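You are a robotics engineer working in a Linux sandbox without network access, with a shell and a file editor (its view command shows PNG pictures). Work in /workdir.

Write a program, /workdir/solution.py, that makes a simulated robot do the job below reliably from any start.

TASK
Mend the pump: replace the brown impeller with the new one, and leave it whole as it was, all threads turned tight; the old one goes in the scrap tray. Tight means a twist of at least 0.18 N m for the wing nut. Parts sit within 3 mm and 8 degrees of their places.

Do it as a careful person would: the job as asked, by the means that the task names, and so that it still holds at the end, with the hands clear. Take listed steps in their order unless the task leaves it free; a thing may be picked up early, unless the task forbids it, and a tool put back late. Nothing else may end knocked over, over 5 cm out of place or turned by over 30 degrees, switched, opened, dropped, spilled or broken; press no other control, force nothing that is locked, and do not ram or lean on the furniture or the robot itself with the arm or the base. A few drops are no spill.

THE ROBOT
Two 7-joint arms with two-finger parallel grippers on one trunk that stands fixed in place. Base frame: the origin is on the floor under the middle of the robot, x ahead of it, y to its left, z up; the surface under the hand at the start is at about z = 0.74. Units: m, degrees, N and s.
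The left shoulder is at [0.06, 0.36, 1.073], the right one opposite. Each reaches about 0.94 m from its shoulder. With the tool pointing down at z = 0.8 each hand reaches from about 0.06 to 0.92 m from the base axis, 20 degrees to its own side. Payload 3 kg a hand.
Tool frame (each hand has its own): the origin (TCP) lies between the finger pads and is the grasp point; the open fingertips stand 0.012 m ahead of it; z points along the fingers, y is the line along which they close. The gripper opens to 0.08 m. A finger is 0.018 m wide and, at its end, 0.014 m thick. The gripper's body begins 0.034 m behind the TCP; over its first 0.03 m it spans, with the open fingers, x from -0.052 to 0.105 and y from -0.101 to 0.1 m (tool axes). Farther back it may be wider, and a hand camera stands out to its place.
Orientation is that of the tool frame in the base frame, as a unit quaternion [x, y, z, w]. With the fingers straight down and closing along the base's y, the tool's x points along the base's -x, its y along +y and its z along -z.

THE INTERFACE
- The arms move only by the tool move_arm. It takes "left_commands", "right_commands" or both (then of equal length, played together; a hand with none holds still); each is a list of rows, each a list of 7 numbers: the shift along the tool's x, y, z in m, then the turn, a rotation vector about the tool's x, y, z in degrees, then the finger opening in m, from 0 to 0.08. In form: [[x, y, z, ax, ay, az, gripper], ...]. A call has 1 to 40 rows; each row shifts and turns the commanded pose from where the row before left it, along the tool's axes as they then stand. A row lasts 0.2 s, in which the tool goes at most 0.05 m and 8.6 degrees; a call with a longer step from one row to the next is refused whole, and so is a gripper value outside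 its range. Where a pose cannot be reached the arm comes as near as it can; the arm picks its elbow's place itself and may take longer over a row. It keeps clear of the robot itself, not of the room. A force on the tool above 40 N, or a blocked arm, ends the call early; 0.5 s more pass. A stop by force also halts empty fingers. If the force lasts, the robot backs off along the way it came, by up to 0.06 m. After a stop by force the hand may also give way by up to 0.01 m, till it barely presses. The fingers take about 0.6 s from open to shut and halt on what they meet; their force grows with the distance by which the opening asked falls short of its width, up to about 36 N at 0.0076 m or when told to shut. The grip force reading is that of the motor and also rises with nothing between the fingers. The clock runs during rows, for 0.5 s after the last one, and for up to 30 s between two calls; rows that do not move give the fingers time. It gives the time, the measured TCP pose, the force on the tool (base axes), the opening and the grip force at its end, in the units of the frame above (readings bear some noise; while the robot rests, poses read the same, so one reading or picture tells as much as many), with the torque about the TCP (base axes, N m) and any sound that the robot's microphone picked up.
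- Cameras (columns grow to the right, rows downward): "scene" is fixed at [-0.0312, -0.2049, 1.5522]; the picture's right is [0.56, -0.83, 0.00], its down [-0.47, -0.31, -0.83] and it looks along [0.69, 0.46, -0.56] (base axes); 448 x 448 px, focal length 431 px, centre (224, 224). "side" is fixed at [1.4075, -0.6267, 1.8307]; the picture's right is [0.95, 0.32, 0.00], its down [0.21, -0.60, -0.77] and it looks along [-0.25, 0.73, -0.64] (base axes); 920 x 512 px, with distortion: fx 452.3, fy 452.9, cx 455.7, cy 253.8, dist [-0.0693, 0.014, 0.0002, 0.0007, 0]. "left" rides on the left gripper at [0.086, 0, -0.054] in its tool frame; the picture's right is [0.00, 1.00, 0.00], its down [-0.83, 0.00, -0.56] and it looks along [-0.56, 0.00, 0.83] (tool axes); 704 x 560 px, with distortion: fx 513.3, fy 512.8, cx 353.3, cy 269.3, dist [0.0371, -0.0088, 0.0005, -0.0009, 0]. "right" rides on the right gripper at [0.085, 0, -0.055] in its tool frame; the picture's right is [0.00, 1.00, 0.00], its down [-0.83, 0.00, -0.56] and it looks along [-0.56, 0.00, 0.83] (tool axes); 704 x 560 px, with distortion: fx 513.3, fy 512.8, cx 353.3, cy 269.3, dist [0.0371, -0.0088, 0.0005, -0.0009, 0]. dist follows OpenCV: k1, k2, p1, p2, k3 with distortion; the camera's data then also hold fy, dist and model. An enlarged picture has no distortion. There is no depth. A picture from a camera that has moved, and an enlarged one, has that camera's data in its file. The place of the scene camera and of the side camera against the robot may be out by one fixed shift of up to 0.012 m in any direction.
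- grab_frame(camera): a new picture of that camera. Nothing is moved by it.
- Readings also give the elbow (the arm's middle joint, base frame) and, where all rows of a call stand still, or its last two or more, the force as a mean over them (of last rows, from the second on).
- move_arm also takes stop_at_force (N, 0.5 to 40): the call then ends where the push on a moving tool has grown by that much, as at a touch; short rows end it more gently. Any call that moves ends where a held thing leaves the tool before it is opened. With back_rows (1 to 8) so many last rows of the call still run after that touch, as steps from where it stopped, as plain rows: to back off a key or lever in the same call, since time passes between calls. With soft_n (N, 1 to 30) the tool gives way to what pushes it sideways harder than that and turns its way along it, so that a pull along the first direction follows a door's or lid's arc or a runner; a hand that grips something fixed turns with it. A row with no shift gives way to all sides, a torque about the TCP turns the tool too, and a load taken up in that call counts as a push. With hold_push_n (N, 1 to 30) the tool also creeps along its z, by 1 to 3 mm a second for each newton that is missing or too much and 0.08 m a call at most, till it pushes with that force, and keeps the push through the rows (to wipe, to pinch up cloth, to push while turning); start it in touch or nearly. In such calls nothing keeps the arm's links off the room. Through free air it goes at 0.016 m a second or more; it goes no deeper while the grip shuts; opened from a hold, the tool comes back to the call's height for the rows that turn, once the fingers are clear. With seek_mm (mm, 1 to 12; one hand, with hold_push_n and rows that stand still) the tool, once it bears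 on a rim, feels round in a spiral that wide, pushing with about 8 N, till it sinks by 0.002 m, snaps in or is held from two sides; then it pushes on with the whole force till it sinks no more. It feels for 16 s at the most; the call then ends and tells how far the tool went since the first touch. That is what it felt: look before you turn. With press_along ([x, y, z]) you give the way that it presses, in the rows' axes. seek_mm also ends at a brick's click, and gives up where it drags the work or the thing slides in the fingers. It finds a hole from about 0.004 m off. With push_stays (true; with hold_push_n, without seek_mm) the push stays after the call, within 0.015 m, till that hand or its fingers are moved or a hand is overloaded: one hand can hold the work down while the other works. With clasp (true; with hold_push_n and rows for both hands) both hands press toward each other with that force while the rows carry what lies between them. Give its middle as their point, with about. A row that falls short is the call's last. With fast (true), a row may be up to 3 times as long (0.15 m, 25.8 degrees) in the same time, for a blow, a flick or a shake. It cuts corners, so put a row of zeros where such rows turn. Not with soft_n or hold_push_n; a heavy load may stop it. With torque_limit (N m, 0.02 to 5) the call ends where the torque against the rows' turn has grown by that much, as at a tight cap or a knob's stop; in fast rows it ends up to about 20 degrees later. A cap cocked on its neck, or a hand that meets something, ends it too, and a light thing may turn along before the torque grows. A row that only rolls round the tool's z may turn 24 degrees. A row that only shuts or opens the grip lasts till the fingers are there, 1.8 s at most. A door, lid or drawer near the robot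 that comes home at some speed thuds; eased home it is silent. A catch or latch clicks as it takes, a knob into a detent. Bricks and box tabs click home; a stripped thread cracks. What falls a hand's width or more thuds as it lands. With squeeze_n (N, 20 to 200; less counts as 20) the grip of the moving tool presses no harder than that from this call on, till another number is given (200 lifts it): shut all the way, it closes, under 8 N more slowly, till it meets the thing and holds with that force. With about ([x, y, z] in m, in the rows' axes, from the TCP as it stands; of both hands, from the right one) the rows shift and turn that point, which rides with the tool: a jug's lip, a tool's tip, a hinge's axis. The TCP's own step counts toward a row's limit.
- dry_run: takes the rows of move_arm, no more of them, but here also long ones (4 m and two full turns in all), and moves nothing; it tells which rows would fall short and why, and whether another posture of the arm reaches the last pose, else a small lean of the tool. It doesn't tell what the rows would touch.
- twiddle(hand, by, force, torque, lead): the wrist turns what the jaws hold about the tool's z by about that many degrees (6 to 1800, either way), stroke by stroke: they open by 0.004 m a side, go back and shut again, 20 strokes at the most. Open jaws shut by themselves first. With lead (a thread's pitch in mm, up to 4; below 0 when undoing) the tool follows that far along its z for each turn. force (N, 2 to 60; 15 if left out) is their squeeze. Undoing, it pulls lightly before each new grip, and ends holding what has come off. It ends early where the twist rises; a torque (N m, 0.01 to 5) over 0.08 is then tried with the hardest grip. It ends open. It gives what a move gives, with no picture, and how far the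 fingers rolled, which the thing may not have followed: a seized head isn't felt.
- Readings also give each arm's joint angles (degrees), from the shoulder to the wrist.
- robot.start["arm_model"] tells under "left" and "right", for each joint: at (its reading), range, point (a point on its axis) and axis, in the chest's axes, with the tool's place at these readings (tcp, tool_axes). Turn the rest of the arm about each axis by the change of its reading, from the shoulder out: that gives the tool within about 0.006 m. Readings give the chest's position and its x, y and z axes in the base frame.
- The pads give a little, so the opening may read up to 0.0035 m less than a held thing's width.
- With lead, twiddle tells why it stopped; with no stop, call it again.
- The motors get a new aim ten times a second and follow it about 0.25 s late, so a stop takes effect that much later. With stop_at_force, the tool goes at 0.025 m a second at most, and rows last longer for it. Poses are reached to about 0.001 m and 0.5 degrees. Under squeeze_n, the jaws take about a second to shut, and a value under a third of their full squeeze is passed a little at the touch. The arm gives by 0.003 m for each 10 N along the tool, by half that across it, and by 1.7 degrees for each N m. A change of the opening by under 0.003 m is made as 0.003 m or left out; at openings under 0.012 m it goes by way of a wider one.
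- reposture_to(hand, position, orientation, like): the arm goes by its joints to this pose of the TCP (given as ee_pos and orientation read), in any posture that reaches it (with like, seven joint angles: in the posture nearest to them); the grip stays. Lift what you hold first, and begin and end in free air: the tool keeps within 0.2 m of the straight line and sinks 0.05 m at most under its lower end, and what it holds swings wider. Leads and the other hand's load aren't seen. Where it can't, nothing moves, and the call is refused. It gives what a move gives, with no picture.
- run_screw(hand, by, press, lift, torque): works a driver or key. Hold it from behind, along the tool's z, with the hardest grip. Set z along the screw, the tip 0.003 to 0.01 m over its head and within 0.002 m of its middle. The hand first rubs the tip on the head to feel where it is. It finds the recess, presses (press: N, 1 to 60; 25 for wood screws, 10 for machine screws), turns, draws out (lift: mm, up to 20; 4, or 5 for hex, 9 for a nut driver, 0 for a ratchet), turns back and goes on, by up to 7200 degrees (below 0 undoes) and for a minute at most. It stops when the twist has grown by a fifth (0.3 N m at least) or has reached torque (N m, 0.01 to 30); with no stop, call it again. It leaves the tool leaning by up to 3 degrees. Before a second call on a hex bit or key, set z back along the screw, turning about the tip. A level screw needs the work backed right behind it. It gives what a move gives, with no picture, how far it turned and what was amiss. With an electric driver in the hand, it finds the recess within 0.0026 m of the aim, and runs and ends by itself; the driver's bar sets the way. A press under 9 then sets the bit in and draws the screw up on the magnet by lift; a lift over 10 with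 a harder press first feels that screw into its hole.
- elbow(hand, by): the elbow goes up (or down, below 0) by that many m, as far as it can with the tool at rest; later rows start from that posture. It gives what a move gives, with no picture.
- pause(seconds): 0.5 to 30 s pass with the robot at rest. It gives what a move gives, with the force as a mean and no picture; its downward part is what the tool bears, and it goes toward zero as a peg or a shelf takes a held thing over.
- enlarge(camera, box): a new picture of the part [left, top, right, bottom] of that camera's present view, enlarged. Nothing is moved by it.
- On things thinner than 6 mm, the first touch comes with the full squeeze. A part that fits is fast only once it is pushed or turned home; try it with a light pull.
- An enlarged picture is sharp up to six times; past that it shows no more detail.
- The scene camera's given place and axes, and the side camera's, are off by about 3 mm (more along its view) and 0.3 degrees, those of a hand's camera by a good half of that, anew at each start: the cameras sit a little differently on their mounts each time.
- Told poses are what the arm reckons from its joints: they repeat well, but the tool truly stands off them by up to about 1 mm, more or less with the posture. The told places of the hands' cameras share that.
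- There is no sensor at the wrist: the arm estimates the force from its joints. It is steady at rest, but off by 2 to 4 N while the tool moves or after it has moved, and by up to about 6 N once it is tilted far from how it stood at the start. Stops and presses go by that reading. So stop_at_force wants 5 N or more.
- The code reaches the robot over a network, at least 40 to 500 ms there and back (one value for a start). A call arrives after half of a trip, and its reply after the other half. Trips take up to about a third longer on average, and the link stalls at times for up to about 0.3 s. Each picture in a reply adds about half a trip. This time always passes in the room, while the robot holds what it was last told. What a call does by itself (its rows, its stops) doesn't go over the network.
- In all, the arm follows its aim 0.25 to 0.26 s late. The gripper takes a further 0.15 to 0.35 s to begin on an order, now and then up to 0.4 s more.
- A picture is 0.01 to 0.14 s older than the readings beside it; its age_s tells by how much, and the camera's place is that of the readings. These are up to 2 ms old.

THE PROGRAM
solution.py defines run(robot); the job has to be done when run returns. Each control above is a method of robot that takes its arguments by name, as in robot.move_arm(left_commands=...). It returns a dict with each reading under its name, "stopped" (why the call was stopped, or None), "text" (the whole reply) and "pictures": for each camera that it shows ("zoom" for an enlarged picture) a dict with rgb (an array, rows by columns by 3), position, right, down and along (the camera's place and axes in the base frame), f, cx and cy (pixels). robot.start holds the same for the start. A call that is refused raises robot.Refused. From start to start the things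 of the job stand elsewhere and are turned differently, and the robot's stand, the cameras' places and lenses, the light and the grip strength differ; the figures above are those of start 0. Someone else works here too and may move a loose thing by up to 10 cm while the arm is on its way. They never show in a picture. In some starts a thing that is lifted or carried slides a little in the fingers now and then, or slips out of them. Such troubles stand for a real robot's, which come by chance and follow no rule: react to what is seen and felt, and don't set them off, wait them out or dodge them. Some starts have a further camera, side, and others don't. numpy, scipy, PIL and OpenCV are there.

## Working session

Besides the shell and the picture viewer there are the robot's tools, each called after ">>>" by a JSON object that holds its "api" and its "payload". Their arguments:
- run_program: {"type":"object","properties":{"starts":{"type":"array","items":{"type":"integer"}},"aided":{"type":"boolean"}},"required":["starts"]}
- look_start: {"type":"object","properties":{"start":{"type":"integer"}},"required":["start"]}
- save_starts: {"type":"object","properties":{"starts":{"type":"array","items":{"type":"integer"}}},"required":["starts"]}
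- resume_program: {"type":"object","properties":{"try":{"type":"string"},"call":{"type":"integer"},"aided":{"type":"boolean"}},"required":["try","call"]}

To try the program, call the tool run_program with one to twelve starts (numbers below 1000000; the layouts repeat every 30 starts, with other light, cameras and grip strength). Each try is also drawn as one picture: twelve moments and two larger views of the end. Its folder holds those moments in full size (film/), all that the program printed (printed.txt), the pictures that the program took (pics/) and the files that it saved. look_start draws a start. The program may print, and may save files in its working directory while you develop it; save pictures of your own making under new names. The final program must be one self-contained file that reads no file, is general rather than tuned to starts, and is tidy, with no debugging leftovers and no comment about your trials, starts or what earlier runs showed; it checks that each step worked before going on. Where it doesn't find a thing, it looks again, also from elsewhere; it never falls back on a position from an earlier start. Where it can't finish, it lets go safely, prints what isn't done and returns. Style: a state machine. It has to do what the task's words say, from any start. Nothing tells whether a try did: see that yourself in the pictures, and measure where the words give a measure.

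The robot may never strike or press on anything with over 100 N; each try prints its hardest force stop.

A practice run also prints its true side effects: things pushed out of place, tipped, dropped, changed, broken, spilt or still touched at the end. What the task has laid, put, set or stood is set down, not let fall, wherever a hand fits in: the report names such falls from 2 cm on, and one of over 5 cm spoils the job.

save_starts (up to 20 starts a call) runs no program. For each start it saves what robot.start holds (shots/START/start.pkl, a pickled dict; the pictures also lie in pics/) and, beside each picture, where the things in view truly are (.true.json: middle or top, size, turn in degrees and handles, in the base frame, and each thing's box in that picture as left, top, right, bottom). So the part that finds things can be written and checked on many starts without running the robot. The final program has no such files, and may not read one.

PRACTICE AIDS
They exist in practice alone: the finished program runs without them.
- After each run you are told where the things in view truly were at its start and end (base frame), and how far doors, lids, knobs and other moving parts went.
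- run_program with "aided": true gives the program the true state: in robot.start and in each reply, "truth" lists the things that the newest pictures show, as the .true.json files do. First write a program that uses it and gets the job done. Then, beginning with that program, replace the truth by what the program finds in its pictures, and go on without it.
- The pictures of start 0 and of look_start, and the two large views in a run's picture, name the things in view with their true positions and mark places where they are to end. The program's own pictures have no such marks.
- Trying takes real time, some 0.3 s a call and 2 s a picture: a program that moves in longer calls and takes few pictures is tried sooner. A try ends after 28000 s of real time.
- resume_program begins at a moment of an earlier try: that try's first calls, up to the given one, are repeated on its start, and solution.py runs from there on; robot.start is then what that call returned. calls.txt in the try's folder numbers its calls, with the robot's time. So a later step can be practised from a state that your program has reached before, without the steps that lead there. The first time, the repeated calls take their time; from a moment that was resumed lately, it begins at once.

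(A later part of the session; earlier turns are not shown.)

```bash
cd /workdir && sed -n 1,380p src/g_job.py
```

```text
# ---------------------------------------------------------------- the steps of the job

SLOT = 0.011           # an opening that drops over the nut's wings
SLOT_PLAY = 22         # degrees that the fingers turn before they take the wings along
SLOT_HEIGHT = 0.028    # the hand's height above the nut's foot for that
OVER_WINGS = 0.038     # the height at which the fingertips pass over the wings
ASTRIDE_STUD = 0.014   # the opening of the hand that holds the motor down
HOLD_LEAN, PULL_LEAN = 40, 30
HOLD_FORCE, PRESS_FORCE, MOTOR_WEIGHT = 26, 30, 11.5    # N
TIGHT = 0.18           # N m


class Fitter(Worker):
    """Takes the pump's parts off and puts them on."""

    # -- the pump as a whole

    def spare_at_studs(self, arm, frame=None):
        frame = self.bench.motor.pose if frame is None else frame
        return min(arm.spare_reach(frame @ pose(stud + (0, 0, NUT_SEAT + 0.025))) for stud in STUDS)

    def carry_pump(self, goal):
        """Carries the closed pump by the housing's neck, just clear of the board."""
        arm, bench = self.arm, self.bench
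        self.grasp(arm, bench.housing, [raised(goal, HOUSING_SEAT)])
        start, held = bench.motor.pose, inverse(arm.pose) @ bench.motor.pose
        arm.rise(0.010, 0.002).rest(2).swing(start[:3, 3], wrap(heading(goal) - heading(start)), 2)
        if arm.line(pose((*gap(goal, start)[:2], 0)) @ arm.aim, 0.004).rest(2).run():
            arm.rise(-0.010, 0.002).rest(2).run()
        placed = arm.pose @ held
        bench.put_motor(upright(*placed[:2, 3], BOARD_Z, heading(placed)))
        arm.jaws(bench.housing.opening).rest(1).line(raised(arm.aim, 0.07), 0.02).rest().run()
        self.sight_pump(self.look(arm))

    def carry_away_from(self, part):
        """Moves the closed pump off a small part that lies too near it, if there is room."""
        bench = self.bench
        obstacles = bench.obstacles(bench.motor, part, *bench.seated())
        for veer in (0, 35, -35, 70, -70):
            step = turn('z', bearing(bench.motor.middle - part.middle) + veer) @ (0.05, 0, 0)
            goal = pose(step) @ bench.motor.pose
            in_the_way = (abs(carry(inverse(goal), obstacles)[:, :2]) < (0.085, 0.07)).all(1).any()
            on_board = bench.board_outline(-0.06)[cell_of(goal[:3, 3])]
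            if on_board and not in_the_way and self.spare_at_studs(self.arm, goal) > 0.015:
                return self.carry_pump(goal)

    def side_yaw(self, part, roll=0):
        """A yaw of the hand over the part's seat from which the camera sees the whole pump."""
        seat = self.bench.seat(part)[:3, 3]
        middle = self.arm.middle_yaw(seat) + roll
        if part not in self.bench.nuts:
            return middle
        return middle + wrap(bearing(seat - self.bench.motor.pose[:3, 3]) + 90 - middle, 180)

    def sight_seated(self, part):
        """Measures a part on the pump, after a setback from another side. Returns its height over its seat."""
        arm, bench = self.arm, self.bench
        part.place = 'pump'
        arm.opening = SLOT if part.shape is NUT else part.opening
        yaw = self.side_yaw(part, (0, 55, -55)[self.setbacks % 3])
        self.travel(arm, upright(*bench.seat(part)[:3, 3], yaw) @ pose((0, 0, part.grip_height + 0.06)))
        view = self.look(arm)
        self.sight_pump(view)
        seat = bench.seat(part)
        if part.is_small:
            view = arm.look(carry(raised(seat, 0.003), part.shape.middle), 1.4 * part.shape.radius)
        if part.shape is NUT:
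            poses = [frame for lift in (0, 3, 6) for frame in part.turned(raised(seat, lift * MM), 20)]
            sigma = spread(0.12, 4, 1.5, 15)
        else:
            poses, sigma = [raised(seat, lift * MM) for lift in (0, 4, 8, 12)], spread(0.3, 4, 2, 3)
        others = bench.others(part, *[] if part.is_small else [bench.old, bench.new])
        guess = best_fit(view, part.shape, poses, sigma, (((3, 2), 4), ((2, 1, 0.6), 1)), others)
        shown('seated ' + part.name, view, guess); note('  on seat', where(inverse(seat) @ guess.pose))  # dev
        if guess.score < (0.7 if part.shape is NUT else 0.55):
            part.place = 'lost'
            raise Trouble(f'the {part.name} is not seen on the pump')
        part.pose = upright(*seat[:2, 3], guess.pose[2, 3], heading(guess.pose))
        return self.lift_of(part)

    def lift_of(self, part):
        return part.pose[2, 3] - self.bench.seat(part)[2, 3]

    def find_again(self, part):
        """Looks for a lost part: on its seat if it was last there, else all about."""
        bench = self.bench
        if part not in (bench.motor, bench.tray) and np.linalg.norm(gap(part.pose, bench.seat(part))[:2]) < 0.012:
            with suppress(Trouble):
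                self.sight_seated(part)
                return
        self.search(part)

    # -- bringing parts to the pump

    def bring(self, part, goals=()):
        """Gets the part into the working hand, straight and fit for one of the goals."""
        arm = self.arm
        for attempt in range(8):
            if part.place == 'lost':
                self.search(part)
            movers = [mover for mover in self.arms if self.grasp_for(mover, part) is not None]
            if self.grasp_for(arm, part, goals=goals) is not None:
                self.pick(arm, part, goals)
                if self.sight_load(arm) and lean(part.grip) < 3.5:
                    return
                self.put_aside(arm)
            elif movers:
                self.pick(movers[0], part)
                self.put_aside(movers[0], arm)
            elif part.is_small:
                self.tidy_up(part, here=attempt > 0 or self.setbacks % 3 != 2)
            else:
                self.search(part)
        raise Trouble(f'no good grip on the {part.name}')

    def sight_stud(self, view, nut):
        """Corrects the pump's place by a close picture of one stud."""
        bench = self.bench
        foot = raised(bench.seat(nut), -NUT_SEAT)
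        stud = Guess(STUD, foot, spread(0.3, 0.1, 0.02, 0.02))
        fit([stud], [view], (1, 0.6, 0.4), bench.others(bench.motor))
        shown('stud', view, stud)  # dev
        if stud.score > 0.5:
            bench.put_motor(pose(gap(stud.pose, foot)[:3]) @ bench.motor.pose)

    def slip_over(self, part, yaw, depth):
        """Lets the held part down its studs or shaft by `depth`, turned by `yaw` from its seat.

        Returns how far it fell short of that.
        """
        arm, bench = self.arm, self.bench

        def entry():
            seat = bench.seat(part)
            return upright(*seat[:2, 3], bench.motor.pose[2, 3] + STUD_TOP, heading(seat) + yaw)

        def sunk():
            return entry()[2, 3] - (arm.pose @ part.grip)[2, 3]

        for _ in range(4):
            self.travel(arm, levelled(raised(entry() @ inverse(part.grip), 0.05)))
            self.sight_pump(self.look(arm))
            arm.go(raised(entry() @ inverse(part.grip), 0.012))
            if part.shape is NUT:
                view = arm.look(carry(entry(), (0, 0, 0.008)), 0.022)
                seen = self.sight_load(arm, view)
                self.sight_stud(view, part)
            else:
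                view = self.look(arm)
                seen = self.sight_load(arm, None if part.is_small else view)
                self.sight_pump(view)
            if not seen or lean(part.grip) > 4:
                raise Trouble(f'the {part.name} has shifted in the fingers')
            above = raised(entry() @ inverse(part.grip), 1.5 * MM)
            arm.line(above, 0.006).rest(2).run()
            arm.settle(above)
            arm.lower(5 * MM, 0.0015)
            note('probe', part.name, 'sunk', round(sunk() * 1000, 1), arm.force)  # dev
            if sunk() < 2 * MM:
                arm.feel_in()
                note('seek', part.name, 'sunk', round(sunk() * 1000, 1), arm.force, (gap(arm.pose, above)[:2] * 1000).round(1), arm.reading['stopped'])  # dev
            if sunk() >= 2 * MM:
                arm.lower(max(depth - sunk(), 0) + 1.2 * MM, 0.002)
                note('down', part.name, 'short', round((depth - sunk()) * 1000, 1), arm.force)  # dev
                part.pose = raised(entry(), -sunk())
                return depth - sunk()
        raise Trouble(f'the {part.name} does not find its place')

    def leave_on_pump(self, part):
        arm = self.arm
        arm.load, part.place = None, 'pump'
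        arm.jaws(part.opening).rest(1).line(raised(arm.aim, 0.05), 0.02).run()

    # -- impellers

    def two_handed_poses(self):
        """Poses of the hands on the brown impeller and astride a stud, leaning away from each other."""
        (arm, helper), bench = self.arms, self.bench
        obstacles = bench.obstacles(bench.motor, bench.old)
        hub, apart = carry(bench.old.pose, (0, 0, 0.029)), bearing(helper.shoulder - arm.shoulder)
        options = []
        for stud, veer, skew in product(STUDS, range(-45, 46, 15), (0, -20, 20)):
            foot = carry(bench.motor.pose, stud + (0, 0, HOUSING_SEAT + 0.015))
            outward = bearing(foot - hub) + veer
            hold = upright(*foot, outward + 180) @ pitched(-HOLD_LEAN)
            grasp = upright(*hub, outward + skew) @ pitched(-PULL_LEAN)
            spare = min(arm.spare_reach(raised(grasp, 0.03)), helper.spare_reach(hold))
            if spare > 0.012 and arm.reaches(grasp) and helper.reaches(hold):
                room = min(clearance(hold, ASTRIDE_STUD, obstacles), clearance(grasp, 0.03, obstacles))
                awkward = abs(wrap(outward - apart)) + 0.7 * abs(veer) + abs(skew)
                if room > 0.005:
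                    options.append((min(spare, 0.05) + min(room, 0.02) - 0.0004 * awkward, grasp, hold))
        if not options:
            raise Trouble('the hands cannot both get at the motor')
        return max(options, key=lambda option: option[0])[1:]

    def pull_off(self, impeller):
        """Pulls the impeller off its shaft while the other hand holds the motor down."""
        arm, helper = self.arms
        self.sight_seated(impeller)
        grasp, hold = self.two_handed_poses()
        self.travel(arm, grasp @ pose((0, 0, 0.05)))
        self.shut_on(arm, impeller, grasp)
        helper.opening = ASTRIDE_STUD
        helper.travel(hold @ pose((0, 0, 0.09)), BOARD_Z + 0.15)
        helper.go(hold @ pose((0, 0, 0.02)))
        if helper.lower(0.025, 0.003) > 0.011 or not helper.bear_down(HOLD_FORCE):
            raise Trouble('the second hand cannot hold the motor down')
        start, idle = arm.pose, arm.force[2]
        free = arm.line(raised(start, 0.03), 0.0015).rest().run()
        note('pulled', (gap(arm.pose, start)[:3] * 1000).round(1), arm.force, idle, arm.width)  # dev
        helper.line(raised(helper.aim, 0.02), 0.004).rest(2).run()
        helper.aim = helper.pose
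        helper.rise(0.08).run()
        if not free or idle - arm.force[2] > 0.75 * MOTOR_WEIGHT or not impeller.fits_jaws(arm.width):
            arm.line(raised(start, 0.008), 0.003).rest(1).run(stop_at_force=2 * MOTOR_WEIGHT)
            raise Trouble(f'the {impeller.name} did not come off')
        self.take(arm, impeller)
        arm.line(raised(arm.aim, 0.02)).run()

    def press_home(self, impeller):
        """Presses on the hub with the shut fingertips, till the impeller sinks no more."""
        arm = self.arm
        hub = carry(impeller.pose, (0, 0, 25 * MM + TIPS))
        above = upright(*hub, heading(arm.aim)) @ pose((0, 0, 0.004))
        arm.opening = 0.0
        arm.go(above)
        arm.settle(above)
        arm.lower(self.lift_of(impeller) + 0.024, 0.0015, PRESS_FORCE + 2 * self.setbacks)
        note('pressed', round((arm.pose[2, 3] - hub[2]) * 1000, 1), round(self.lift_of(impeller) * 1000, 1), arm.force)  # dev
        arm.line(raised(above, 0.01), 0.008).run()

    def tray_pose(self, arm):
        """Where this arm can stand the brown impeller in the tray, or None."""
        old, tray = self.bench.old, self.bench.tray
        obstacles = self.bench.obstacles(old, tray)
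        inward = np.r_[unit(arm.shoulder[:2] - tray.pose[:2, 3]), 0]
        for offset in (0, 0.01, 0.02):
            point = carry(tray.pose, (0, 0, TRAY_FLOOR)) + offset * inward
            frame = self.drop_pose(arm, old, point, obstacles, 0.008)
            if frame is not None:
                return frame
        return None

    def lay_in_tray(self, arm):
        """Sets the held impeller into the tray, or where the other arm can take it on."""
        old, tray = self.bench.old, self.bench.tray
        if arm.spare_reach(pose(tray.middle)) > -0.03:
            self.sight(self.look_down_on(arm, tray.middle, 0.18), tray)
        self.sight_load(arm)
        frame = self.tray_pose(arm)
        if frame is None:
            return self.put_aside(arm, self.other(arm))
        self.travel(arm, raised(frame @ inverse(old.grip), 0.05))
        share = colour_share(self.look(arm), Guess(TRAY, tray.pose, None), tray.colour, self.bench.others(tray))
        note('tray share', round(share, 2))  # dev
        if share > 0.5:
            self.set_down(arm, frame)

    def scrap(self):
        """Sees to it that the brown impeller lies in the tray."""
        old, tray = self.bench.old, self.bench.tray
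        for _ in range(10):
            holder = next((arm for arm in self.arms if arm.load is old), None)
            if holder:
                self.lay_in_tray(holder)
            elif old.place == 'lost':
                self.search(old)
            elif old.place == 'tray':
                view = self.look_down_on(self.nearer_arm(tray.middle), tray.middle, 0.16)
                if self.sight(view, tray) and self.sight(view, old) and old.place == 'tray':
                    return
            elif able := [arm for arm in self.arms if self.grasp_for(arm, old) is not None]:
                self.pick(max(able, key=lambda arm: min(arm.spare_reach(pose(tray.middle)), 0.03)), old)
            else:
                self.tidy_up(old)
        raise Trouble('the brown impeller is not in the tray')

    # -- wing nuts

    def in_line_with(self, nut, way):
        """The hand's pose on the wings that leaves most room for turning `way` (+1 undoes), and that room."""
        middle = self.arm.middle_yaw(nut.pose[:3, 3])
        roll = wrap(heading(nut.pose) - middle + 55 * way, 180) - 55 * way
        return upright(*nut.pose[:3, 3], middle + roll), 90 * way - roll

    def straddle(self, nut, way, height):
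        """Drops the open fingers over the wings, `height` above the nut's foot. Returns the room for turning."""
        arm = self.arm
        for _ in range(4):
            hand, _ = self.in_line_with(nut, way)
            arm.line(raised(arm.aim, max(0.0, hand[2, 3] + OVER_WINGS - arm.aim[2, 3])))
            arm.roll(arm.roll_of(hand) - arm.roll_of(arm.aim)).line(raised(hand, OVER_WINGS))
            arm.go(arm.aim)
            view = self.look(arm)
            self.sight_pump(view)
            guess = Guess(NUT, nut.pose, spread(0.15, 0.5, 0.5, 12))
            fit([guess], [view], (2.5, 1.5, 0.8), self.bench.others(nut))
            note('wings s%.2f n%d off' % (guess.score, guess.support), (gap(nut.pose, hand)[:2] * 1000).round(1), 'yaw %.1f dz %.2f lift %.1f' % (wrap(heading(guess.pose) - heading(nut.pose)), (guess.pose[2, 3] - nut.pose[2, 3]) * 1000, self.lift_of(nut) * 1000), 'err', (gap(arm.pose, arm.aim)[:3] * 1000).round(1))  # dev
            if guess.score < 0.65 and guess.support > 40 * guess.score:
                self.sight_seated(nut)
                continue
            if guess.support > 30:
                nut.pose = upright(*nut.pose[:2, 3], guess.pose[2, 3], heading(guess.pose))
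            aimed, (hand, stroke) = hand, self.in_line_with(nut, way)
            if distance(hand, aimed) < 0.003 and abs(wrap(heading(hand) - heading(aimed))) < 20:
                if height < SLOT_HEIGHT:
                    arm.settle(raised(hand, OVER_WINGS))
                else:
                    arm.line(raised(hand, OVER_WINGS))
                if arm.lower(OVER_WINGS - height, 0.005) < 0.003:
                    return stroke
                arm.rise(0.01)
                self.sight_seated(nut)
        raise Trouble(f'the fingers do not drop over the wings of {nut.name}')

    def turned_by(self, nut, degrees):
        """Follows the nut along its thread."""
        lift = self.lift_of(nut)
        rise = np.clip(lift + THREAD_PITCH * degrees / 360, 0, THREAD_LENGTH) - lift
        nut.pose = nut.pose @ upright(0, 0, rise, degrees)

    def grip_wings(self, nut, way):
        """Shuts the fingers on the wings. Returns the degrees of the stroke that they can make."""
        arm = self.arm
        stroke = self.straddle(nut, way, nut.grip_height)
        arm.jaws(0).rest(1).run()
        if not nut.fits_jaws(arm.width):
            raise Trouble(f'the fingers missed the wings of {nut.name}')
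        return stroke

    def spin(self, nut, way):
        """Gives the easy-running nut about half a turn, with the fingers a little open."""
        stroke = self.straddle(nut, way, SLOT_HEIGHT)
        self.turned_by(nut, stroke)
        if not self.arm.roll(stroke + way * SLOT_PLAY).run(torque_limit=0.45):
            note('spin stopped')  # dev
            self.arm.roll(-way * SLOT_PLAY).rise(OVER_WINGS - SLOT_HEIGHT)
            self.sight_seated(nut)

    def unscrew(self, nut):
        """Runs the nut off its thread and lifts it from the stud."""
        arm = self.arm
        if self.sight_seated(nut) < THREAD_PITCH:
            self.grip_wings(nut, 1)
            self.turned_by(nut, 30)
            arm.swing(nut.pose[:3, 3], 30, pace=5).rest(1).jaws(SLOT).rest(1).run()
        for _ in range(24):
            at_the_end = self.lift_of(nut) > THREAD_LENGTH - 0.35 * MM
            self.spin(nut, 1)
            if at_the_end:
                self.grip_wings(nut, 0)
                nut.grip = inverse(arm.pose) @ nut.pose
                if self.comes_off(nut):
                    return
                arm.jaws(SLOT).rest(1).run()
        raise Trouble(f'{nut.name} does not come off')

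    def comes_off(self, nut):
        """Lifts the gripped nut off its thread if a light pull shows it free."""
        arm = self.arm
        start, rest = arm.aim, arm.pose
        for height in (0.003, 0.007):
            arm.line(raised(start, height), 0.002).rest(2).run()
            note('nut pull', round((arm.pose[2, 3] - rest[2, 3]) * 1000, 1), arm.force)  # dev
            if arm.pose[2, 3] - rest[2, 3] < height - 1.4 * MM or not nut.fits_jaws(arm.width):
                arm.line(start, 0.002).rest(1).run(stop_at_force=GUARD_FORCE)
                return False
        self.take(arm, nut)
        return True

    def start_nut(self, nut):
        """Sets the nut on its stud and gives it its first turn."""
        arm = self.arm
        self.bring(nut)
        yaw = self.side_yaw(nut, 55) + heading(nut.grip) - heading(self.bench.seat(nut))
        if self.slip_over(nut, yaw, STUD_TOP - NUT_SEAT - THREAD_LENGTH) > 2 * MM:
            raise Trouble(f'{nut.name} does not go down to its thread')
```

```bash
cd /workdir && sed -n 380,660p src/g_job.py; cat src/z_dev.py; cat tmp/x7.py
```

```text
            raise Trouble(f'{nut.name} does not go down to its thread')
        arm.load, nut.place = None, 'pump'
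        stroke = -140 - arm.roll_of(arm.aim)
        self.turned_by(nut, stroke)
        arm.swing(carry(arm.aim, nut.grip[:3, 3] * (1, 0, 1)), stroke).rest(1).run(torque_limit=0.35)
        note('nut started', round(stroke), round(((arm.pose @ nut.grip)[2, 3] - self.bench.seat(nut)[2, 3]) * 1000, 1), arm.force, arm.torque)  # dev
        arm.jaws(SLOT).rest(1).run()

    def screw_down(self, nut):
        """Presses and turns the nut till it is seen to run on its thread, then spins it to near its seat."""
        arm = self.arm
        for _ in range(7):
            if self.sight_seated(nut) < THREAD_LENGTH - 0.7 * MM:
                break
            stroke = self.grip_wings(nut, -1)
            self.turned_by(nut, stroke)
            arm.rise(-1.2 * MM).roll(stroke, 15).rest(1).run(torque_limit=0.35)
            arm.jaws(SLOT).rest(1).run()
        else:
            raise Trouble(f'{nut.name} does not take its thread')
        for _ in range(16):
            if self.lift_of(nut) < 1.4 * THREAD_PITCH:
                return
            self.spin(nut, -1)
        raise Trouble(f'{nut.name} does not run down its thread')

    def measure_twist(self):
        """Turns the gripped nut a little on and lets go. Returns by how much that eases the wrist's torque."""
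        arm, readings = self.arm, []
        for degrees, opening in ((-3, 0), (-1.5, 0), (0, SLOT), (0, SLOT)):
            arm.roll(degrees).jaws(opening).rest().run()
            readings.append(arm.torque)
        note('twist', readings)  # dev
        return np.mean(readings[:2]) - np.mean(readings[2:])

    def tighten(self, nut):
        """Turns the nut till its twist twice measures well over tight, or is enough to turn the whole pump."""
        arm, motor, twists = self.arm, self.bench.motor, [0.0]
        for _ in range(16):
            yaw = heading(motor.pose)
            stroke = self.grip_wings(nut, -1)
            if wrap(heading(motor.pose) - yaw) < -3:
                note('pump turned', round(wrap(heading(motor.pose) - yaw), 1))  # dev
                arm.jaws(SLOT).rest(1).run()
                return
            before = arm.roll_of(arm.pose)
            arm.roll(stroke if twists[-1] < 0.8 * TIGHT else -2, pace=6).rest(1).run(torque_limit=0.2)
            twists.append(self.measure_twist())
            self.turned_by(nut, arm.roll_of(arm.pose) - before)
            note('stroke', round(arm.roll_of(arm.pose) - before), 'twist %.2f' % twists[-1], 'yaw %.1f' % heading(inverse(motor.pose) @ nut.pose))  # dev
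            if min(twists[-2:]) > 1.5 * TIGHT:
                return
        raise Trouble(f'{nut.name} does not get tight')


# ---------------------------------------------------------------- the state machine

AIMS = {
    'survey': 'find the pump, the new impeller and the scrap tray',
    'calibrate': 'measure the pump',
    'draw_pump_near': 'bring the pump within reach',
    'take_off_nuts': 'take off the wing nuts',
    'take_off_housing': 'take off the housing',
    'pull_old_impeller': 'pull off the brown impeller',
    'scrap_old_impeller': 'lay the brown impeller in the scrap tray',
    'fit_new_impeller': 'set the new impeller on the shaft',
    'press_new_impeller': 'press the new impeller home',
    'fit_housing': 'put the housing back',
    'put_on_nuts': 'put the wing nuts back and turn them tight',
    'put_pump_back': 'put the pump back in its place',
    'inspect': 'check the finished pump',
}
MOST_SETBACKS, MOST_STATES = 5, 90


class Repair(Fitter):
    """Each state is a method that checks its own work and returns the name of the next state."""

    def __init__(self, robot):
        super().__init__(robot)
        self.errors = (Trouble, robot.Refused)
        self.tight = set(self.bench.nuts)
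        self.task = 'survey'

    def work(self, state='survey'):
        for _ in range(MOST_STATES):
            if state == 'done' or self.setbacks > MOST_SETBACKS:
                break
            entered(self, state)  # dev
            self.task = state if state in AIMS else self.task
            try:
                finished, state = state, getattr(self, state)()
                self.setbacks = self.setbacks if finished == 'recover' else 0
            except self.errors as trouble:
                print(f'{state}: {trouble}')
                self.setbacks, state = self.setbacks + 1, 'recover'
        self.stand_clear()
        if state == 'done':
            print('The pump is mended.')
        else:
            tasks = list(AIMS)
            print('Not done: ' + '; '.join(AIMS[task] for task in tasks[tasks.index(self.task):]) + '.')

    def back_off(self, arm):
        """Opens an empty hand and lifts the hand clear of the work."""
        arm.queue, arm.aim = [], arm.pose
        if arm.aim[2, 3] < self.safe_height(arm):
            if not arm.load:
                arm.jaws(min(max(arm.opening, arm.width + 0.008), 0.08)).rest(2)
            arm.line(raised(arm.aim, self.safe_height(arm) - arm.aim[2, 3]), 0.015).rest(2).run()
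            arm.aim = arm.pose

    def stand_clear(self):
        """Sets down what the hands still hold and parks them."""
        for arm in self.arms:
            with suppress(*self.errors):
                self.back_off(arm)
                if arm.load:
                    self.put_aside(arm)
            with suppress(*self.errors):
                if arm.load:
                    arm.touch_down(raised(arm.aim, TABLE_Z - arm.aim[2, 3]), 0)
                    self.let_go(arm, arm.load.opening, arm.pose @ arm.load.grip)
        for arm in self.arms:
            with suppress(*self.errors):
                self.park(arm)

    # -- states

    def recover(self):
        """Empties and lifts the hands and looks for what was lost, before the task is tried again."""
        for arm in reversed(self.arms):
            self.back_off(arm)
        for arm in self.arms:
            if arm.load:
                self.put_aside(arm)
        for part in self.bench.parts:
            if part.place == 'lost' and part.pose is not None:
                with suppress(Trouble):
                    self.find_again(part)
        return self.task

    def survey(self):
        bench, best = self.bench, {}
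        wanted = (bench.motor, bench.tray, bench.new)
        for count, (_, view) in enumerate(self.search_views(None)):
            for part in wanted:
                guess = self.spot(view, part)
                if guess and guess.support > best.get(part, 0):
                    best[part] = guess.support
                    self.found(part, guess.pose)
            if count >= 1 and len(best) == len(wanted):
                self.arm = max(self.arms, key=self.spare_at_studs)
                return 'calibrate'
        raise Trouble('not found: ' + ', '.join(part.name for part in wanted if part not in best))

    def calibrate(self):
        self.calibrate_camera(self.arm, self.bench.motor, PUMP)
        self.home = self.bench.motor.pose
        return 'draw_pump_near'

    def draw_pump_near(self):
        arm, motor = self.arm, self.bench.motor
        if self.spare_at_studs(arm) < 0.02:
            inward = np.r_[unit(arm.shoulder[:2] - motor.pose[:2, 3]), 0]
            self.carry_pump(pose(inward * (0.028 - self.spare_at_studs(arm))) @ motor.pose)
            if self.spare_at_studs(arm) < 0.015:
                raise Trouble('the pump is still too far away')
        return 'take_off_nuts'

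    def take_off_nuts(self):
        if self.tight and self.spare_at_studs(self.arm) < 0.01:
            return 'draw_pump_near'
        for nut in self.bench.nuts:
            if nut.place == 'pump' or nut in self.tight:
                self.unscrew(nut)
                self.tight.discard(nut)
                self.arm.rise(0.012, 0.004).run()
                self.put_aside(self.arm)
                return 'take_off_nuts'
        return 'take_off_housing'

    def take_off_housing(self):
        arm, housing = self.arm, self.bench.housing
        if housing.place == 'pump':
            self.grasp(arm, housing)
            start, idle = arm.pose, arm.force[2]
            self.take(arm, housing)
            free = arm.rise(0.036, 0.004).rest(2).run(stop_at_force=GUARD_FORCE)
            if not free or idle - arm.force[2] > 0.75 * MOTOR_WEIGHT:
                arm.line(start, 0.004).rest(1).run()
                self.leave_on_pump(housing)
                raise Trouble('the housing sticks')
            self.put_aside(arm)
        return 'pull_old_impeller'

    def pull_old_impeller(self):
        if self.bench.old.place == 'pump':
            self.pull_off(self.bench.old)
        return 'scrap_old_impeller'

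    def scrap_old_impeller(self):
        if self.bench.old.place == 'pump':
            return 'pull_old_impeller'
        self.scrap()
        return 'fit_new_impeller'

    def fit_new_impeller(self):
        arm, new = self.arm, self.bench.new
        if new.place != 'pump':
            seats = {yaw: self.bench.seat(new) @ upright(0, 0, 0, yaw) for yaw in (0, 90, 180, 270)}
            self.bring(new, list(seats.values()))
            yaw = min(seats, key=lambda yaw: abs(arm.roll_of(seats[yaw] @ inverse(new.grip)) + arm.middle_roll))
            if self.slip_over(new, yaw, 0.009) > 0.005:
                raise Trouble('the new impeller does not go onto the shaft')
            self.leave_on_pump(new)
        return 'press_new_impeller'

    def press_new_impeller(self):
        new = self.bench.new
        if new.place != 'pump':
            return 'fit_new_impeller'
        self.sight_seated(new)
        self.press_home(new)
        if self.sight_seated(new) > 1.5 * MM:
            raise Trouble('the new impeller is not home')
        return 'fit_housing'

    def fit_housing(self):
        housing = self.bench.housing
        if housing.place != 'pump':
            self.bring(housing, [self.bench.seat(housing)])
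            if self.slip_over(housing, 0, STUD_TOP - HOUSING_SEAT) > 2.5 * MM:
                raise Trouble('the housing does not go down the studs')
            self.leave_on_pump(housing)
        if self.sight_seated(housing) > 2 * MM:
            housing.place = 'bench'
            raise Trouble('the housing does not sit on its seal')
        return 'put_on_nuts'

    def put_on_nuts(self):
        loose = [nut for nut in self.bench.nuts if nut not in self.tight]
        if not loose:
            return 'put_pump_back'
        awkward = [nut for nut in loose if nut.place == 'bench' and self.grasp_for(self.arm, nut) is None]
        nut = min(loose, key=lambda nut: (nut.place == 'lost', nut in awkward))
        if nut in awkward and self.tight and self.setbacks % 2:
            self.carry_away_from(nut)
        if nut.place != 'pump':
            self.start_nut(nut)
        self.screw_down(nut)
        self.tighten(nut)
        if self.sight_seated(nut) > THREAD_PITCH:
            raise Trouble(f'{nut.name} is not down on the housing')
        self.tight.add(nut)
        return 'put_on_nuts'

    def put_pump_back(self):
        def astray():
            away = gap(self.bench.motor.pose, self.home)
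            return np.linalg.norm(away[:2]) > 0.012 or abs(away[5]) > np.radians(7)

        if astray():
            self.carry_pump(self.home)
            if astray():
                raise Trouble('the pump is not back in its place')
        return 'inspect'

    def inspect(self):
        self.scrap()
        self.sight_pump(self.look_down_on(self.arm, self.bench.motor.middle, 0.16))
        return 'done'


def run(robot):
    Repair(robot).work()


# ---- development only
import pickle, base64, sys, time, json
DEV = dict(robot=None, calls=0, n=0, log=None, time=0, truth=[])
def note(*a):
    line = '%5.0f #%d ' % (DEV['time'], DEV['calls']) + ' '.join(str(x) for x in a)
    if DEV['log']: DEV['log'].write(line + '\n'); DEV['log'].flush()
    else: print(line)
def where(f): return '(%.1f %.1f %.1f) y%.1f t%.1f' % (*(f[:3, 3] * 1000), heading(f), lean(f))
def shown(tag, view, guess):
    note(tag, *(['none'] if guess is None else [where(guess.pose), 's%.2f o%.2f n%d' % (guess.score, guess.overlap, guess.support)]), 'v%d' % DEV['n'])
    if guess is not None and DEV['log']:
        p = view.edges_of(guess.shape, guess.pose)[0]
        DEV.setdefault('fits', []).append((DEV['n'], tag, view.project(carry(guess.pose, p)).astype(np.float32)))
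class Proxy:
    def __init__(s, robot): s.__dict__['r'] = robot
    def __getattr__(s, k):
        v = getattr(s.r, k)
        if k in ('start', 'Refused') or not callable(v): return v
        def call(**kw):
            r = v(**kw); DEV['calls'] += 1; DEV['time'] = r.get('time', DEV['time'])
            if r.get('truth'): DEV['truth'] = r['truth']
            for l in r['text'].split('\n'):
                if any(w in l for w in ('sound', 'thud', 'click', 'crack', 'heard')): note('SOUND', l[:150])
            return r
        return call
_look = Arm.look
def look_dev(self, at=None, radius=0.0):
    v = _look(self, at, radius); DEV['n'] += 1
    if DEV['log']:
        DEV.setdefault('views', {})[DEV['n']] = dict(call=DEV['calls'], side=self.side, told=v.told, camera=v.camera, hand=v.hand, focal=v.focal, centre=v.centre, dist=v.dist, width=self.width, tint=v.tint, truth=DEV['truth'], zoom=at is not None)
    return v
Arm.look = look_dev
SHAPES = dict(MOTOR=MOTOR, HOUSING=HOUSING, NUT=NUT, IMPELLER=IMPELLER, TRAY=TRAY)
def plain(job):
    P = job.bench.parts; ix = lambda p: None if p is None else P.index(p)
    return dict(parts=[(p.pose, p.place, p.grip) for p in P], bare=np.packbits(job.bench.bare), board=np.packbits(job.bench.board), main=job.arm.side, home=job.home, task=job.task, tight=[ix(p) for p in job.tight],
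                arms={a.side: dict(reading={k: v for k, v in a.reading.items() if k not in ('pictures', 'truth', 'arm_model')}, mount=a.mount, correction=a.correction, calibrated=a.calibrated, tint=a.tint, aim=a.aim, opening=a.opening, load=ix(a.load), least_width=a.least_width, shoulder=a.shoulder, middle_roll=a.middle_roll, lens={**a.lens, 'rgb': None}) for a in (job.left, job.right)})
def restore(robot, d):
    job = Repair.__new__(Repair); job.bench = Bench(); P = job.bench.parts
    for p, v in zip(P, d['parts']): p.pose, p.place, p.grip = v
    for k in ('bare', 'board'): setattr(job.bench, k, np.unpackbits(d[k])[:job.bench.bare.size].reshape(job.bench.bare.shape) > 0)
    for side, v in d['arms'].items():
        a = Arm.__new__(Arm); a.__dict__.update(v, robot=robot, side=side, queue=[], load=None if v['load'] is None else P[v['load']]); a.lens['rgb'] = np.zeros((560, 704, 3), np.uint8); setattr(job, side, a)
    job.arm = getattr(job, d['main']); job.home = d['home']; job.tight = {P[i] for i in d['tight']}; job.setbacks = 0; job.task = d['task']; job.errors = (Trouble, robot.Refused)
    return job
def dump():
    if DEV['log']: pickle.dump({k: DEV.get(k) for k in ('views', 'fits', 'ckpt')}, open('dev.pkl', 'wb'))
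class Enough(BaseException): pass
def entered(job, state):
    note('=====', state)
    DEV.setdefault('ckpt', {})[DEV['calls']] = (state, plain(job)); dump()
    if state == STOP_AT: raise Enough()
def run(robot):
    DEV['log'] = open('log.txt', 'w'); px = Proxy(robot)
    import builtins
    globals()['print'] = lambda *a: (builtins.print(*a), note('PRINT', *a))
    try:
        if RESUME:
            DEV['calls'], state, d = pickle.loads(base64.b64decode(RESUME)); job = restore(px, d)
            EXTRA(job, state)
        else: EXTRA(Repair(px), 'survey')
    except Enough: pass
    finally: dump()
def EXTRA(job, state): job.work(state)
OFFSETS = OFFS
def truth_of(name):
    return [(x['centre'], x['yaw'], x.get('tilt')) for x in DEV['truth'] if name in x['name'] and 'centre' in x]
def EXTRA(job, state):
    arm, bench = job.arm, job.bench; h = bench.housing
    for (dx, dy, dz, yaw) in OFFSETS:
        if h.place == 'pump':
            job.grasp(arm, h); job.take(arm, h); arm.rise(0.036, 0.004).rest(2).run()
        else: job.pick(arm, h)
        goal = pose((dx * MM, dy * MM, dz * MM)) @ bench.seat(h) @ upright(0, 0, 0, yaw) @ inverse(h.grip)
        job.travel(arm, goal)
        arm.load, h.place, h.pose = None, 'lost', arm.pose @ h.grip
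        arm.jaws(0.05).rest(5).run()
        note('DROPPED', dx, dy, dz, where(h.pose))
        job.back_off(arm)
        for roll in (30, -60, 120): job.look_down_on(arm, (*h.pose[:2, 3], BOARD_Z), 0.24, roll)
        note('TRUTH', truth_of('housing'), 'v%d' % DEV['n'])
        entered(job, 'recover')
        if truth_of('housing')[0][2] > 4: break
        c, y, t = truth_of('housing')[0]
        h.pose, h.place = upright(c[0] - 0.003, c[1] + 0.002, c[2] - 0.030, y), 'bench'
```

```bash
cd /workdir && cat src/d_arm.py; sed -n 150,290p src/c_view.py
```

```text
# ---------------------------------------------------------------- the arms
# Poses of a hand have z up the fingers, y along their closing and the camera on the side of -x:
# a hand that points straight down has an upright pose.

TOOL_AXES = pose(rotation=np.diag([-1.0, 1.0, -1.0]))
WRIST_BACK, WRIST_ASIDE, WRIST_RADIUS, ARM_SPAN = 0.2071, 0.088, 0.085, 0.7194
ROLL_RANGE = 148       # degrees that the wrist may roll to either side of its middle
ROW_SHIFT, ROW_TURN, ROW_ROLL = 0.045, 8.0, 23.0
GUARD_FORCE = 12
PLAIN_POSTURE = [0, 0, 0, 120, 0, 60, 0]


class Trouble(Exception):
    """A step didn't work; the state that raised it may be tried again."""


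class Arm:
    """Queues rows for one arm and keeps track of the pose that it was last told."""

    def __init__(self, robot, side):
        self.robot, self.side, self.reading = robot, side, robot.start
        model = robot.start['arm_model'][side]
        self.shoulder = np.add(robot.start['chest position'], model['point'][0])
        self.middle_roll = float(np.mean(model['range'][6]) * np.sign(self.pose[:3, 2] @ model['axis'][6]))
        self.lens = robot.start['pictures'][side]
        self.mount = inverse(self.pose) @ camera_pose(self.lens)
        self.correction, self.calibrated, self.tint = np.eye(4), False, np.array([-0.26, -0.27])
        self.aim, self.opening, self.queue = self.pose, min(self.width, 0.08), []
        self.load, self.least_width = None, 0.0

    @property
    def pose(self):
        rotation = Rotation.from_quat(self.reading[self.side + '_orientation']).as_matrix()
        return pose(self.reading[self.side + '_ee_pos'], rotation) @ TOOL_AXES

    @property
    def width(self):
        return self.reading[self.side + '_width']

    @property
    def force(self):
        return np.array(self.reading[self.side + '_contact_force'])

    @property
    def torque(self):
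        return self.reading[self.side + '_wrist_torque'][2]

    @property
    def twist(self):
        """How far the upper arm is turned about itself, in degrees."""
        return abs(self.reading[self.side + '_joint angles'][2])

    def middle_yaw(self, position):
        """The hand's yaw at this place with the wrist in the middle of its range."""
        return bearing(np.subtract(position[:2], self.shoulder[:2])) + self.middle_roll

    def roll_of(self, hand):
        return wrap(heading(hand) - self.middle_yaw(hand[:3, 3]))

    def wrist(self, hand):
        """Where the forearm ends."""
        shoulder = carry(inverse(hand), self.shoulder)
        return carry(hand, np.r_[unit(shoulder[:2]) * WRIST_ASIDE, WRIST_BACK])

    def spare_reach(self, hand):
        return ARM_SPAN - float(np.linalg.norm(self.wrist(hand) - self.shoulder))

    def reaches(self, hand, spare=0.012):
        return self.spare_reach(hand) >= spare and abs(self.roll_of(hand)) <= ROLL_RANGE

    def within_reach(self, hand):
        """The pose, drawn towards the shoulder as far as it has to be."""
        inward = np.r_[unit(self.shoulder[:2] - hand[:2, 3]), 0] * 0.005
        while self.spare_reach(hand) < 0.015:
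            hand = pose(inward) @ hand
        return hand

    def row(self, hand):
        step = gap(TOOL_AXES @ inverse(self.aim) @ hand @ TOOL_AXES, np.eye(4))
        self.queue.append([*np.round(step[:3], 7).tolist(), *np.round(np.degrees(step[3:]), 5).tolist(),
                           float(self.opening)])
        self.aim = hand

    def line(self, goal, pace=ROW_SHIFT):
        start, step = self.aim, gap(goal, self.aim)
        rows = max(np.linalg.norm(step[:3]) / pace, np.degrees(np.linalg.norm(step[3:])) / ROW_TURN)
        count = int(np.ceil(rows - 1e-4))
        for index in range(count):
            self.row(nudged(start, step * (index + 1) / count))
        return self

    def roll(self, degrees, pace=ROW_ROLL):
        count = max(1, int(np.ceil(abs(degrees) / pace)))
        for _ in range(count):
            self.row(self.aim @ upright(0, 0, 0, degrees / count))
        return self

    def swing(self, pivot, degrees, pace=ROW_TURN):
        """Turns about the vertical through `pivot`."""
        count = max(1, int(np.ceil(abs(degrees) / pace)))
        for _ in range(count):
            self.row(pose(pivot) @ upright(0, 0, 0, degrees / count) @ pose(-pivot) @ self.aim)
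        return self

    def move(self, goal, pace=ROW_SHIFT):
        """A straight line on which the wrist turns the way that its range allows."""
        yaw, goal_yaw = (self.middle_yaw(hand[:3, 3]) + self.roll_of(hand) for hand in (self.aim, goal))
        on_the_way = min(90.0, ROW_TURN * distance(goal, self.aim) / pace)
        extra = goal_yaw - yaw - np.clip(goal_yaw - yaw, -on_the_way, on_the_way)
        if abs(extra) > ROW_TURN:
            self.line(nudged(self.aim, gap(goal @ upright(0, 0, 0, -extra), self.aim) / 2), pace).roll(extra)
        return self.line(goal, pace)

    def rise(self, height, pace=ROW_SHIFT):
        return self.line(self.aim @ pose((0, 0, height)), pace)

    def jaws(self, opening):
        self.opening = opening
        return self.rest(1)

    def rest(self, count=3):
        for _ in range(count):
            self.row(self.aim)
        return self

    def run(self, **limits):
        """Plays the queued rows. True if nothing stopped them."""
        rows, self.queue = self.queue, []
        for first in range(0, len(rows), 40):
            self.reading = self.robot.move_arm(**{self.side + '_commands': rows[first:first + 40]}, **limits)
            if self.reading['stopped']:
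                note('stop', self.side, self.reading['stopped'][:110], self.force, where(self.pose))  # dev
                self.aim = self.pose
                if self.load:
                    self.rest(2)
                    rows, self.queue = self.queue, []
                    self.reading = self.robot.move_arm(**{self.side + '_commands': rows})
                self.check_load()
                return False
        self.check_load()
        return True

    def check_load(self):
        if self.load and self.width < self.least_width:
            part, self.load = self.load, None
            part.place, part.pose = 'lost', self.pose @ part.grip
            raise Trouble(f'the {part.name} slipped out of the fingers')

    def can_go(self, goal):
        """Asks, without moving, whether the arm gets to the goal from where it stands."""
        start = self.aim
        rows, self.queue, self.aim = self.move(goal).queue[:40], [], start
        text = self.robot.dry_run(**{self.side + '_commands': rows})['text']
        note('dry', where(goal), text[:200])  # dev
        return 'would fall short: row' not in text

    def route(self, goal, height):
        """Queues the way to the goal; a long way leads over the level `height`."""
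        if height and np.linalg.norm((goal - self.aim)[:2, 3]) > 0.012:
            if self.aim[2, 3] < height:
                self.line(raised(self.aim, height - self.aim[2, 3])).rest(1)
            self.move(raised(goal, max(0.0, height - goal[2, 3]))).rest(1)
        return self.move(goal)

    def go(self, goal, height=None):
        """Goes through free air to the goal and makes sure that it got there."""
        for _ in range(3):
            if not self.route(goal, height).rest().run() and 'left the tool' not in self.reading['stopped']:
                raise Trouble(f'the {self.side} arm was stopped on its way')
            miss = gap(goal, self.pose)
            if np.linalg.norm(miss[:3]) < 0.002 and np.linalg.norm(miss[3:]) < np.radians(2):
                return
            note('short', self.side, miss.round(4), where(goal), self.reading[self.side + '_joint angles'], [l for l in self.reading['text'].split('\n') if 'short' in l])  # dev
            self.aim = self.pose
        raise Trouble(f'the {self.side} arm cannot get to its place')

    def lift_elbow(self):
        before = self.reading[self.side + '_joint angles'], self.pose  # dev
        with suppress(self.robot.Refused):
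            self.reading = self.robot.elbow(hand=self.side, by=0.3)
        note('elbow', self.side, before[0], self.reading[self.side + '_joint angles'], (gap(self.pose, before[1])[:3] * 1000).round(1))  # dev

    def unwind(self):
        """Takes a plain posture at the place where the shoulder can turn with the hand at rest."""
        place = upright(*self.shoulder + (0.52, 0, 0))
        self.go(place, self.aim[2, 3])
        self.lift_elbow()
        orientation = Rotation.from_matrix((place @ TOOL_AXES)[:3, :3]).as_quat()
        with suppress(self.robot.Refused):
            self.reading = self.robot.reposture_to(hand=self.side, position=place[:3, 3].tolist(),
                                                   orientation=orientation.tolist(), like=PLAIN_POSTURE)
        note('unwind', self.side, self.reading[self.side + '_joint angles'], where(self.pose))  # dev

    def travel(self, goal, height):
        """Goes to the goal by way of the level `height`. An elbow that has wandered is brought back first."""
        if self.twist > 35 and np.linalg.norm((goal - self.aim)[:2, 3]) > 0.012:
            if self.aim[2, 3] < height:
                self.go(raised(self.aim, height - self.aim[2, 3]))
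            self.lift_elbow()
            if self.twist > 80:
                self.unwind()
        self.go(goal, height)

    def settle(self, goal):
        """Takes out what the joints' friction leaves of the way to the goal."""
        for _ in range(3):
            miss = gap(goal, self.pose)
            if np.linalg.norm(miss[:2]) < 0.3 * MM and abs(miss[2]) < 0.5 * MM and abs(miss[3:]).max() < 0.008:
                break
            miss[3:] *= abs(miss[3:]) > 0.006
            self.line(nudged(self.aim, miss)).rest(2).run()
        note('settle', (gap(goal, self.pose)[:3] * 1000).round(1), np.degrees(gap(goal, self.pose)[3:]).round(1))  # dev

    def lower(self, depth, pace=0.005, guard=GUARD_FORCE):
        """Goes gently down the fingers' line. Returns how far it fell short of the depth."""
        start = self.pose
        self.rise(-depth, pace).rest(2).run(stop_at_force=guard)
        return depth + (inverse(start) @ self.pose)[2, 3]

    def touch_down(self, goal, beyond, pace=0.005):
        """Goes gently to a little under the goal, or till it touches. Returns its height over the goal."""
        self.line(raised(goal, -beyond), pace).rest(2).run(stop_at_force=GUARD_FORCE)
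        return self.pose[2, 3] - goal[2, 3]

    def feel_in(self):
        """Feels round on what the held part bears on, till the part sinks."""
        self.rest().run(hold_push_n=8, seek_mm=4)
        self.aim = self.pose

    def bear_down(self, force):
        """Presses straight down and keeps the push till this hand is moved again."""
        down = -(self.aim @ TOOL_AXES)[2, :3]
        return self.rest(12).run(hold_push_n=force, press_along=down.tolist(), push_stays=True)

    def look(self, at=None, radius=0.0):
        """A picture of the hand's camera, enlarged round the point `at` if there is one."""
        if at is None:
            picture = self.robot.grab_frame(camera=self.side)['pictures'][self.side]
            tint = board_tint(picture['rgb'])
            self.tint = self.tint if tint is None else tint
        else:
            camera = Camera(self.lens, self.pose @ self.mount, self.correction)
            share = np.clip(radius * camera.focal[0] / camera.local(at)[2] * 2 / camera.size[1], 1 / 6, 1)
            half = camera.size * share / 2
            middle = np.clip(camera.project(at), half, camera.size - half)
            corners = np.round(np.r_[middle - half, middle + half]).astype(int).tolist()
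            picture = self.robot.enlarge(camera=self.side, box=corners)['pictures']['zoom']
        hand = camera_pose(picture) @ inverse(self.mount)
        margin = (0.8 if self.calibrated else 3) * MM
        fingers = [(FINGER, hand @ upright(0, 0, 0, side) @ pose((0, self.width / 2, 0)) @ TOOL_AXES, margin)
                   for side in (0, 180)]
        return View(picture, self.correction, hand, fingers, self.tint)
        return np.take_along_axis(place, best, 1), strength / (strength + CLEAR_STEP ** 2)


class Guess:
    """A part's pose under adjustment, tied to `prior` with the standard deviations `sigma`."""

    def __init__(self, shape, frame, sigma, prior=None):
        self.shape, self.pose, self.sigma = shape, frame.copy(), sigma
        self.prior = (frame if prior is None else prior).copy()
        self.score = self.support = self.overlap = 0.0


class Match:
    """The edge points of one part in one picture, with the colour steps found near them."""

    def __init__(self, view, guess, others, reach):
        self.view, self.guess = view, guess
        self.points, tangents, self.weights = view.edges_of(guess.shape, guess.pose, others)
        if len(self.points):
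            placed = carry(guess.pose, self.points)
            self.pixels = view.project(placed)
            self.normals, broadside = view.normals(placed, tangents @ guess.pose[:3, :3].T)
            self.weights = self.weights * broadside
            self.scale = view.focal[0] / np.median(view.local(placed)[:, 2])
            self.offsets, self.strengths = view.steps_near(self.pixels, self.normals, max(4, reach * self.scale))

    def misses(self, blur):
        """For each point: how far its edge lies from it (m), and how sure that edge is."""
        moved = ((self.view.project(carry(self.guess.pose, self.points)) - self.pixels) * self.normals).sum(1)
        errors = (self.offsets - moved[:, None]) / self.scale
        blur = max(blur, 0.8 / self.scale)
        likely = self.strengths * np.exp(-0.5 * np.minimum((errors / blur) ** 2, 60))
        total = likely.sum(1) + 1e-12
        return (likely * errors).sum(1) / total, likely.max(1), blur

    def slopes(self):
        """How the points move along their normals with a step of the part, and of the camera."""
        placed = carry(self.guess.pose, self.points)
        q = self.view.local(placed)
        across = np.c_[self.normals, -(self.normals * q[:, :2]).sum(1) / q[:, 2]]
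        across *= (self.view.focal[0] / self.scale / q[:, 2])[:, None]
        push = across @ self.view.camera[:3, :3].T
        return (np.c_[push, np.cross(placed - self.guess.pose[:3, 3], push)],
                -np.c_[across, np.cross(q, across)])


def fit(guesses, views, reaches=(4, 2, 1, 0.6), others=(), mount=None):
    """Moves the guesses till their edges lie on those in the pictures.

    `reaches` are the search widths in mm, round by round. With `mount`, a Guess of the camera's
    correction, that is adjusted too. Each guess gets the share of its edges found (score) and
    their amount (support).
    """
    unknowns = list(guesses) + ([mount] if mount else [])
    matches = []
    for reach in reaches:
        matches = []
        for view in views:
            for guess in guesses:
                around = [(g.shape, g.pose, -0.2 * MM) for g in guesses if g is not guess]
                matches.append(Match(view, guess, around + list(others), reach * MM))
        matches = [m for m in matches if len(m.points)]
        for blur in np.array([0.5, 0.4, 0.3, 0.25]) * reach * MM:
            weight = np.concatenate([1 / g.sigma ** 2 for g in unknowns])
            matrix = np.diag(weight)
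            pull = weight * np.concatenate([gap(g.prior, g.pose) for g in unknowns])
            for match in matches:
                errors, likely, width = match.misses(blur)
                slopes = np.zeros((len(errors), len(weight)))
                first = 6 * guesses.index(match.guess)
                slopes[:, first:first + 6], of_camera = match.slopes()
                if mount:
                    slopes[:, -6:] = of_camera
                trust = match.weights * likely / (likely + 0.15) / (EDGE_DOUBT * width) ** 2
                matrix += slopes.T @ (slopes * trust[:, None])
                pull += slopes.T @ (errors * trust)
            for guess, step in zip(unknowns, np.linalg.solve(matrix, pull).reshape(-1, 6)):
                guess.pose = nudged(guess.pose, step)
            if mount:
                for view in views:
                    view.camera = view.told @ mount.pose
    for guess in guesses:
        own = [m for m in matches if m.guess is guess]
        guess.support = float(sum(m.weights @ m.misses(0.3 * MM)[1] for m in own))
        guess.score = guess.support / max(sum(m.weights.sum() for m in own), 1.0)


def overlaps(view, shape, evidence, frames, slack):
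    """Slides each pose sideways, by `slack` at most, to where its silhouette best covers the evidence.

    The poses lie close together. Returns (overlap, pose) pairs; an overlap of 1 is a perfect one.
    """
    middle = carry(frames[0], shape.middle)
    scale = view.focal[0] / max(view.local(middle)[2], 0.03)
    zoom = min(1.0, 30 / (shape.radius * scale))
    half, play = int(1.6 * shape.radius * scale * zoom) + 3, int(slack * scale * zoom)
    centre = view.project(middle)
    origin = centre - (half + play) / zoom
    warp = np.array([[zoom, 0, -zoom * origin[0]], [0, zoom, -zoom * origin[1]]])
    window = cv2.warpAffine(cv2.blur(evidence, (int(1 / zoom) | 1,) * 2), warp, (2 * (half + play) + 1,) * 2)
    found = []
    for frame in frames:
        inside = view.silhouette(shape, frame, np.full(2, 2 * half + 1), centre - half / zoom, zoom)
        ring = cv2.dilate(inside, np.ones((9, 9), np.uint8)) - inside
        template = (inside / max(inside.sum(), 1) - ring / max(ring.sum(), 1)).astype(np.float32)
        _, best, _, at = cv2.minMaxLoc(cv2.matchTemplate(window, template, cv2.TM_CCORR))
        before, after = view.on_level([centre, centre + (np.array(at) - play) / zoom], middle[2])
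        found.append((best, pose(after - before) @ frame))
    return found


def colour_share(view, guess, colour, others):
    """How much of what the picture can show of the part has the part's colour."""
    visible = (view.silhouette(guess.shape, guess.pose) > 0) & ~view.covered(others, 0)
    return float(view.colours[colour][visible].sum() / max(visible.sum(), 1))


def best_fit(view, shape, frames, sigma, rounds, others):
    """The best Guess out of many starting poses. Each round has its reaches and the number of guesses that go on."""
    guesses = [Guess(shape, frame, sigma) for frame in frames]
    for reaches, keep in rounds:
        for guess in guesses:
            fit([guess], [view], reaches, others)
        guesses = sorted(guesses, key=lambda guess: -guess.score)[:keep]
    return guesses[0]


def locate(view, shape, evidence, groups, sigma, others=(), tries=3):
    """The best Guess for a part, starting from groups of rough poses; None if nothing is like it."""
    slack, reaches = (0.05, (8, 5, 3, 2, 1)) if shape.radius > 0.05 else (0.012, (3, 2, 1, 0.6))
    rough = [pair for frames in groups for pair in overlaps(view, shape, evidence, frames, slack)]
    rough.sort(key=lambda pair: -pair[0])
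    guesses = []
    for overlap, frame in rough[:tries]:
        if overlap > 0.15:
            guess = Guess(shape, frame, sigma)
            fit([guess], [view], reaches, others)
            guess.overlap = overlaps(view, shape, evidence, [guess.pose], 0)[0][0]
            guesses.append(guess)
    return max(guesses, key=lambda guess: (guess.support > 20, guess.score + 0.5 * guess.overlap), default=None)
```

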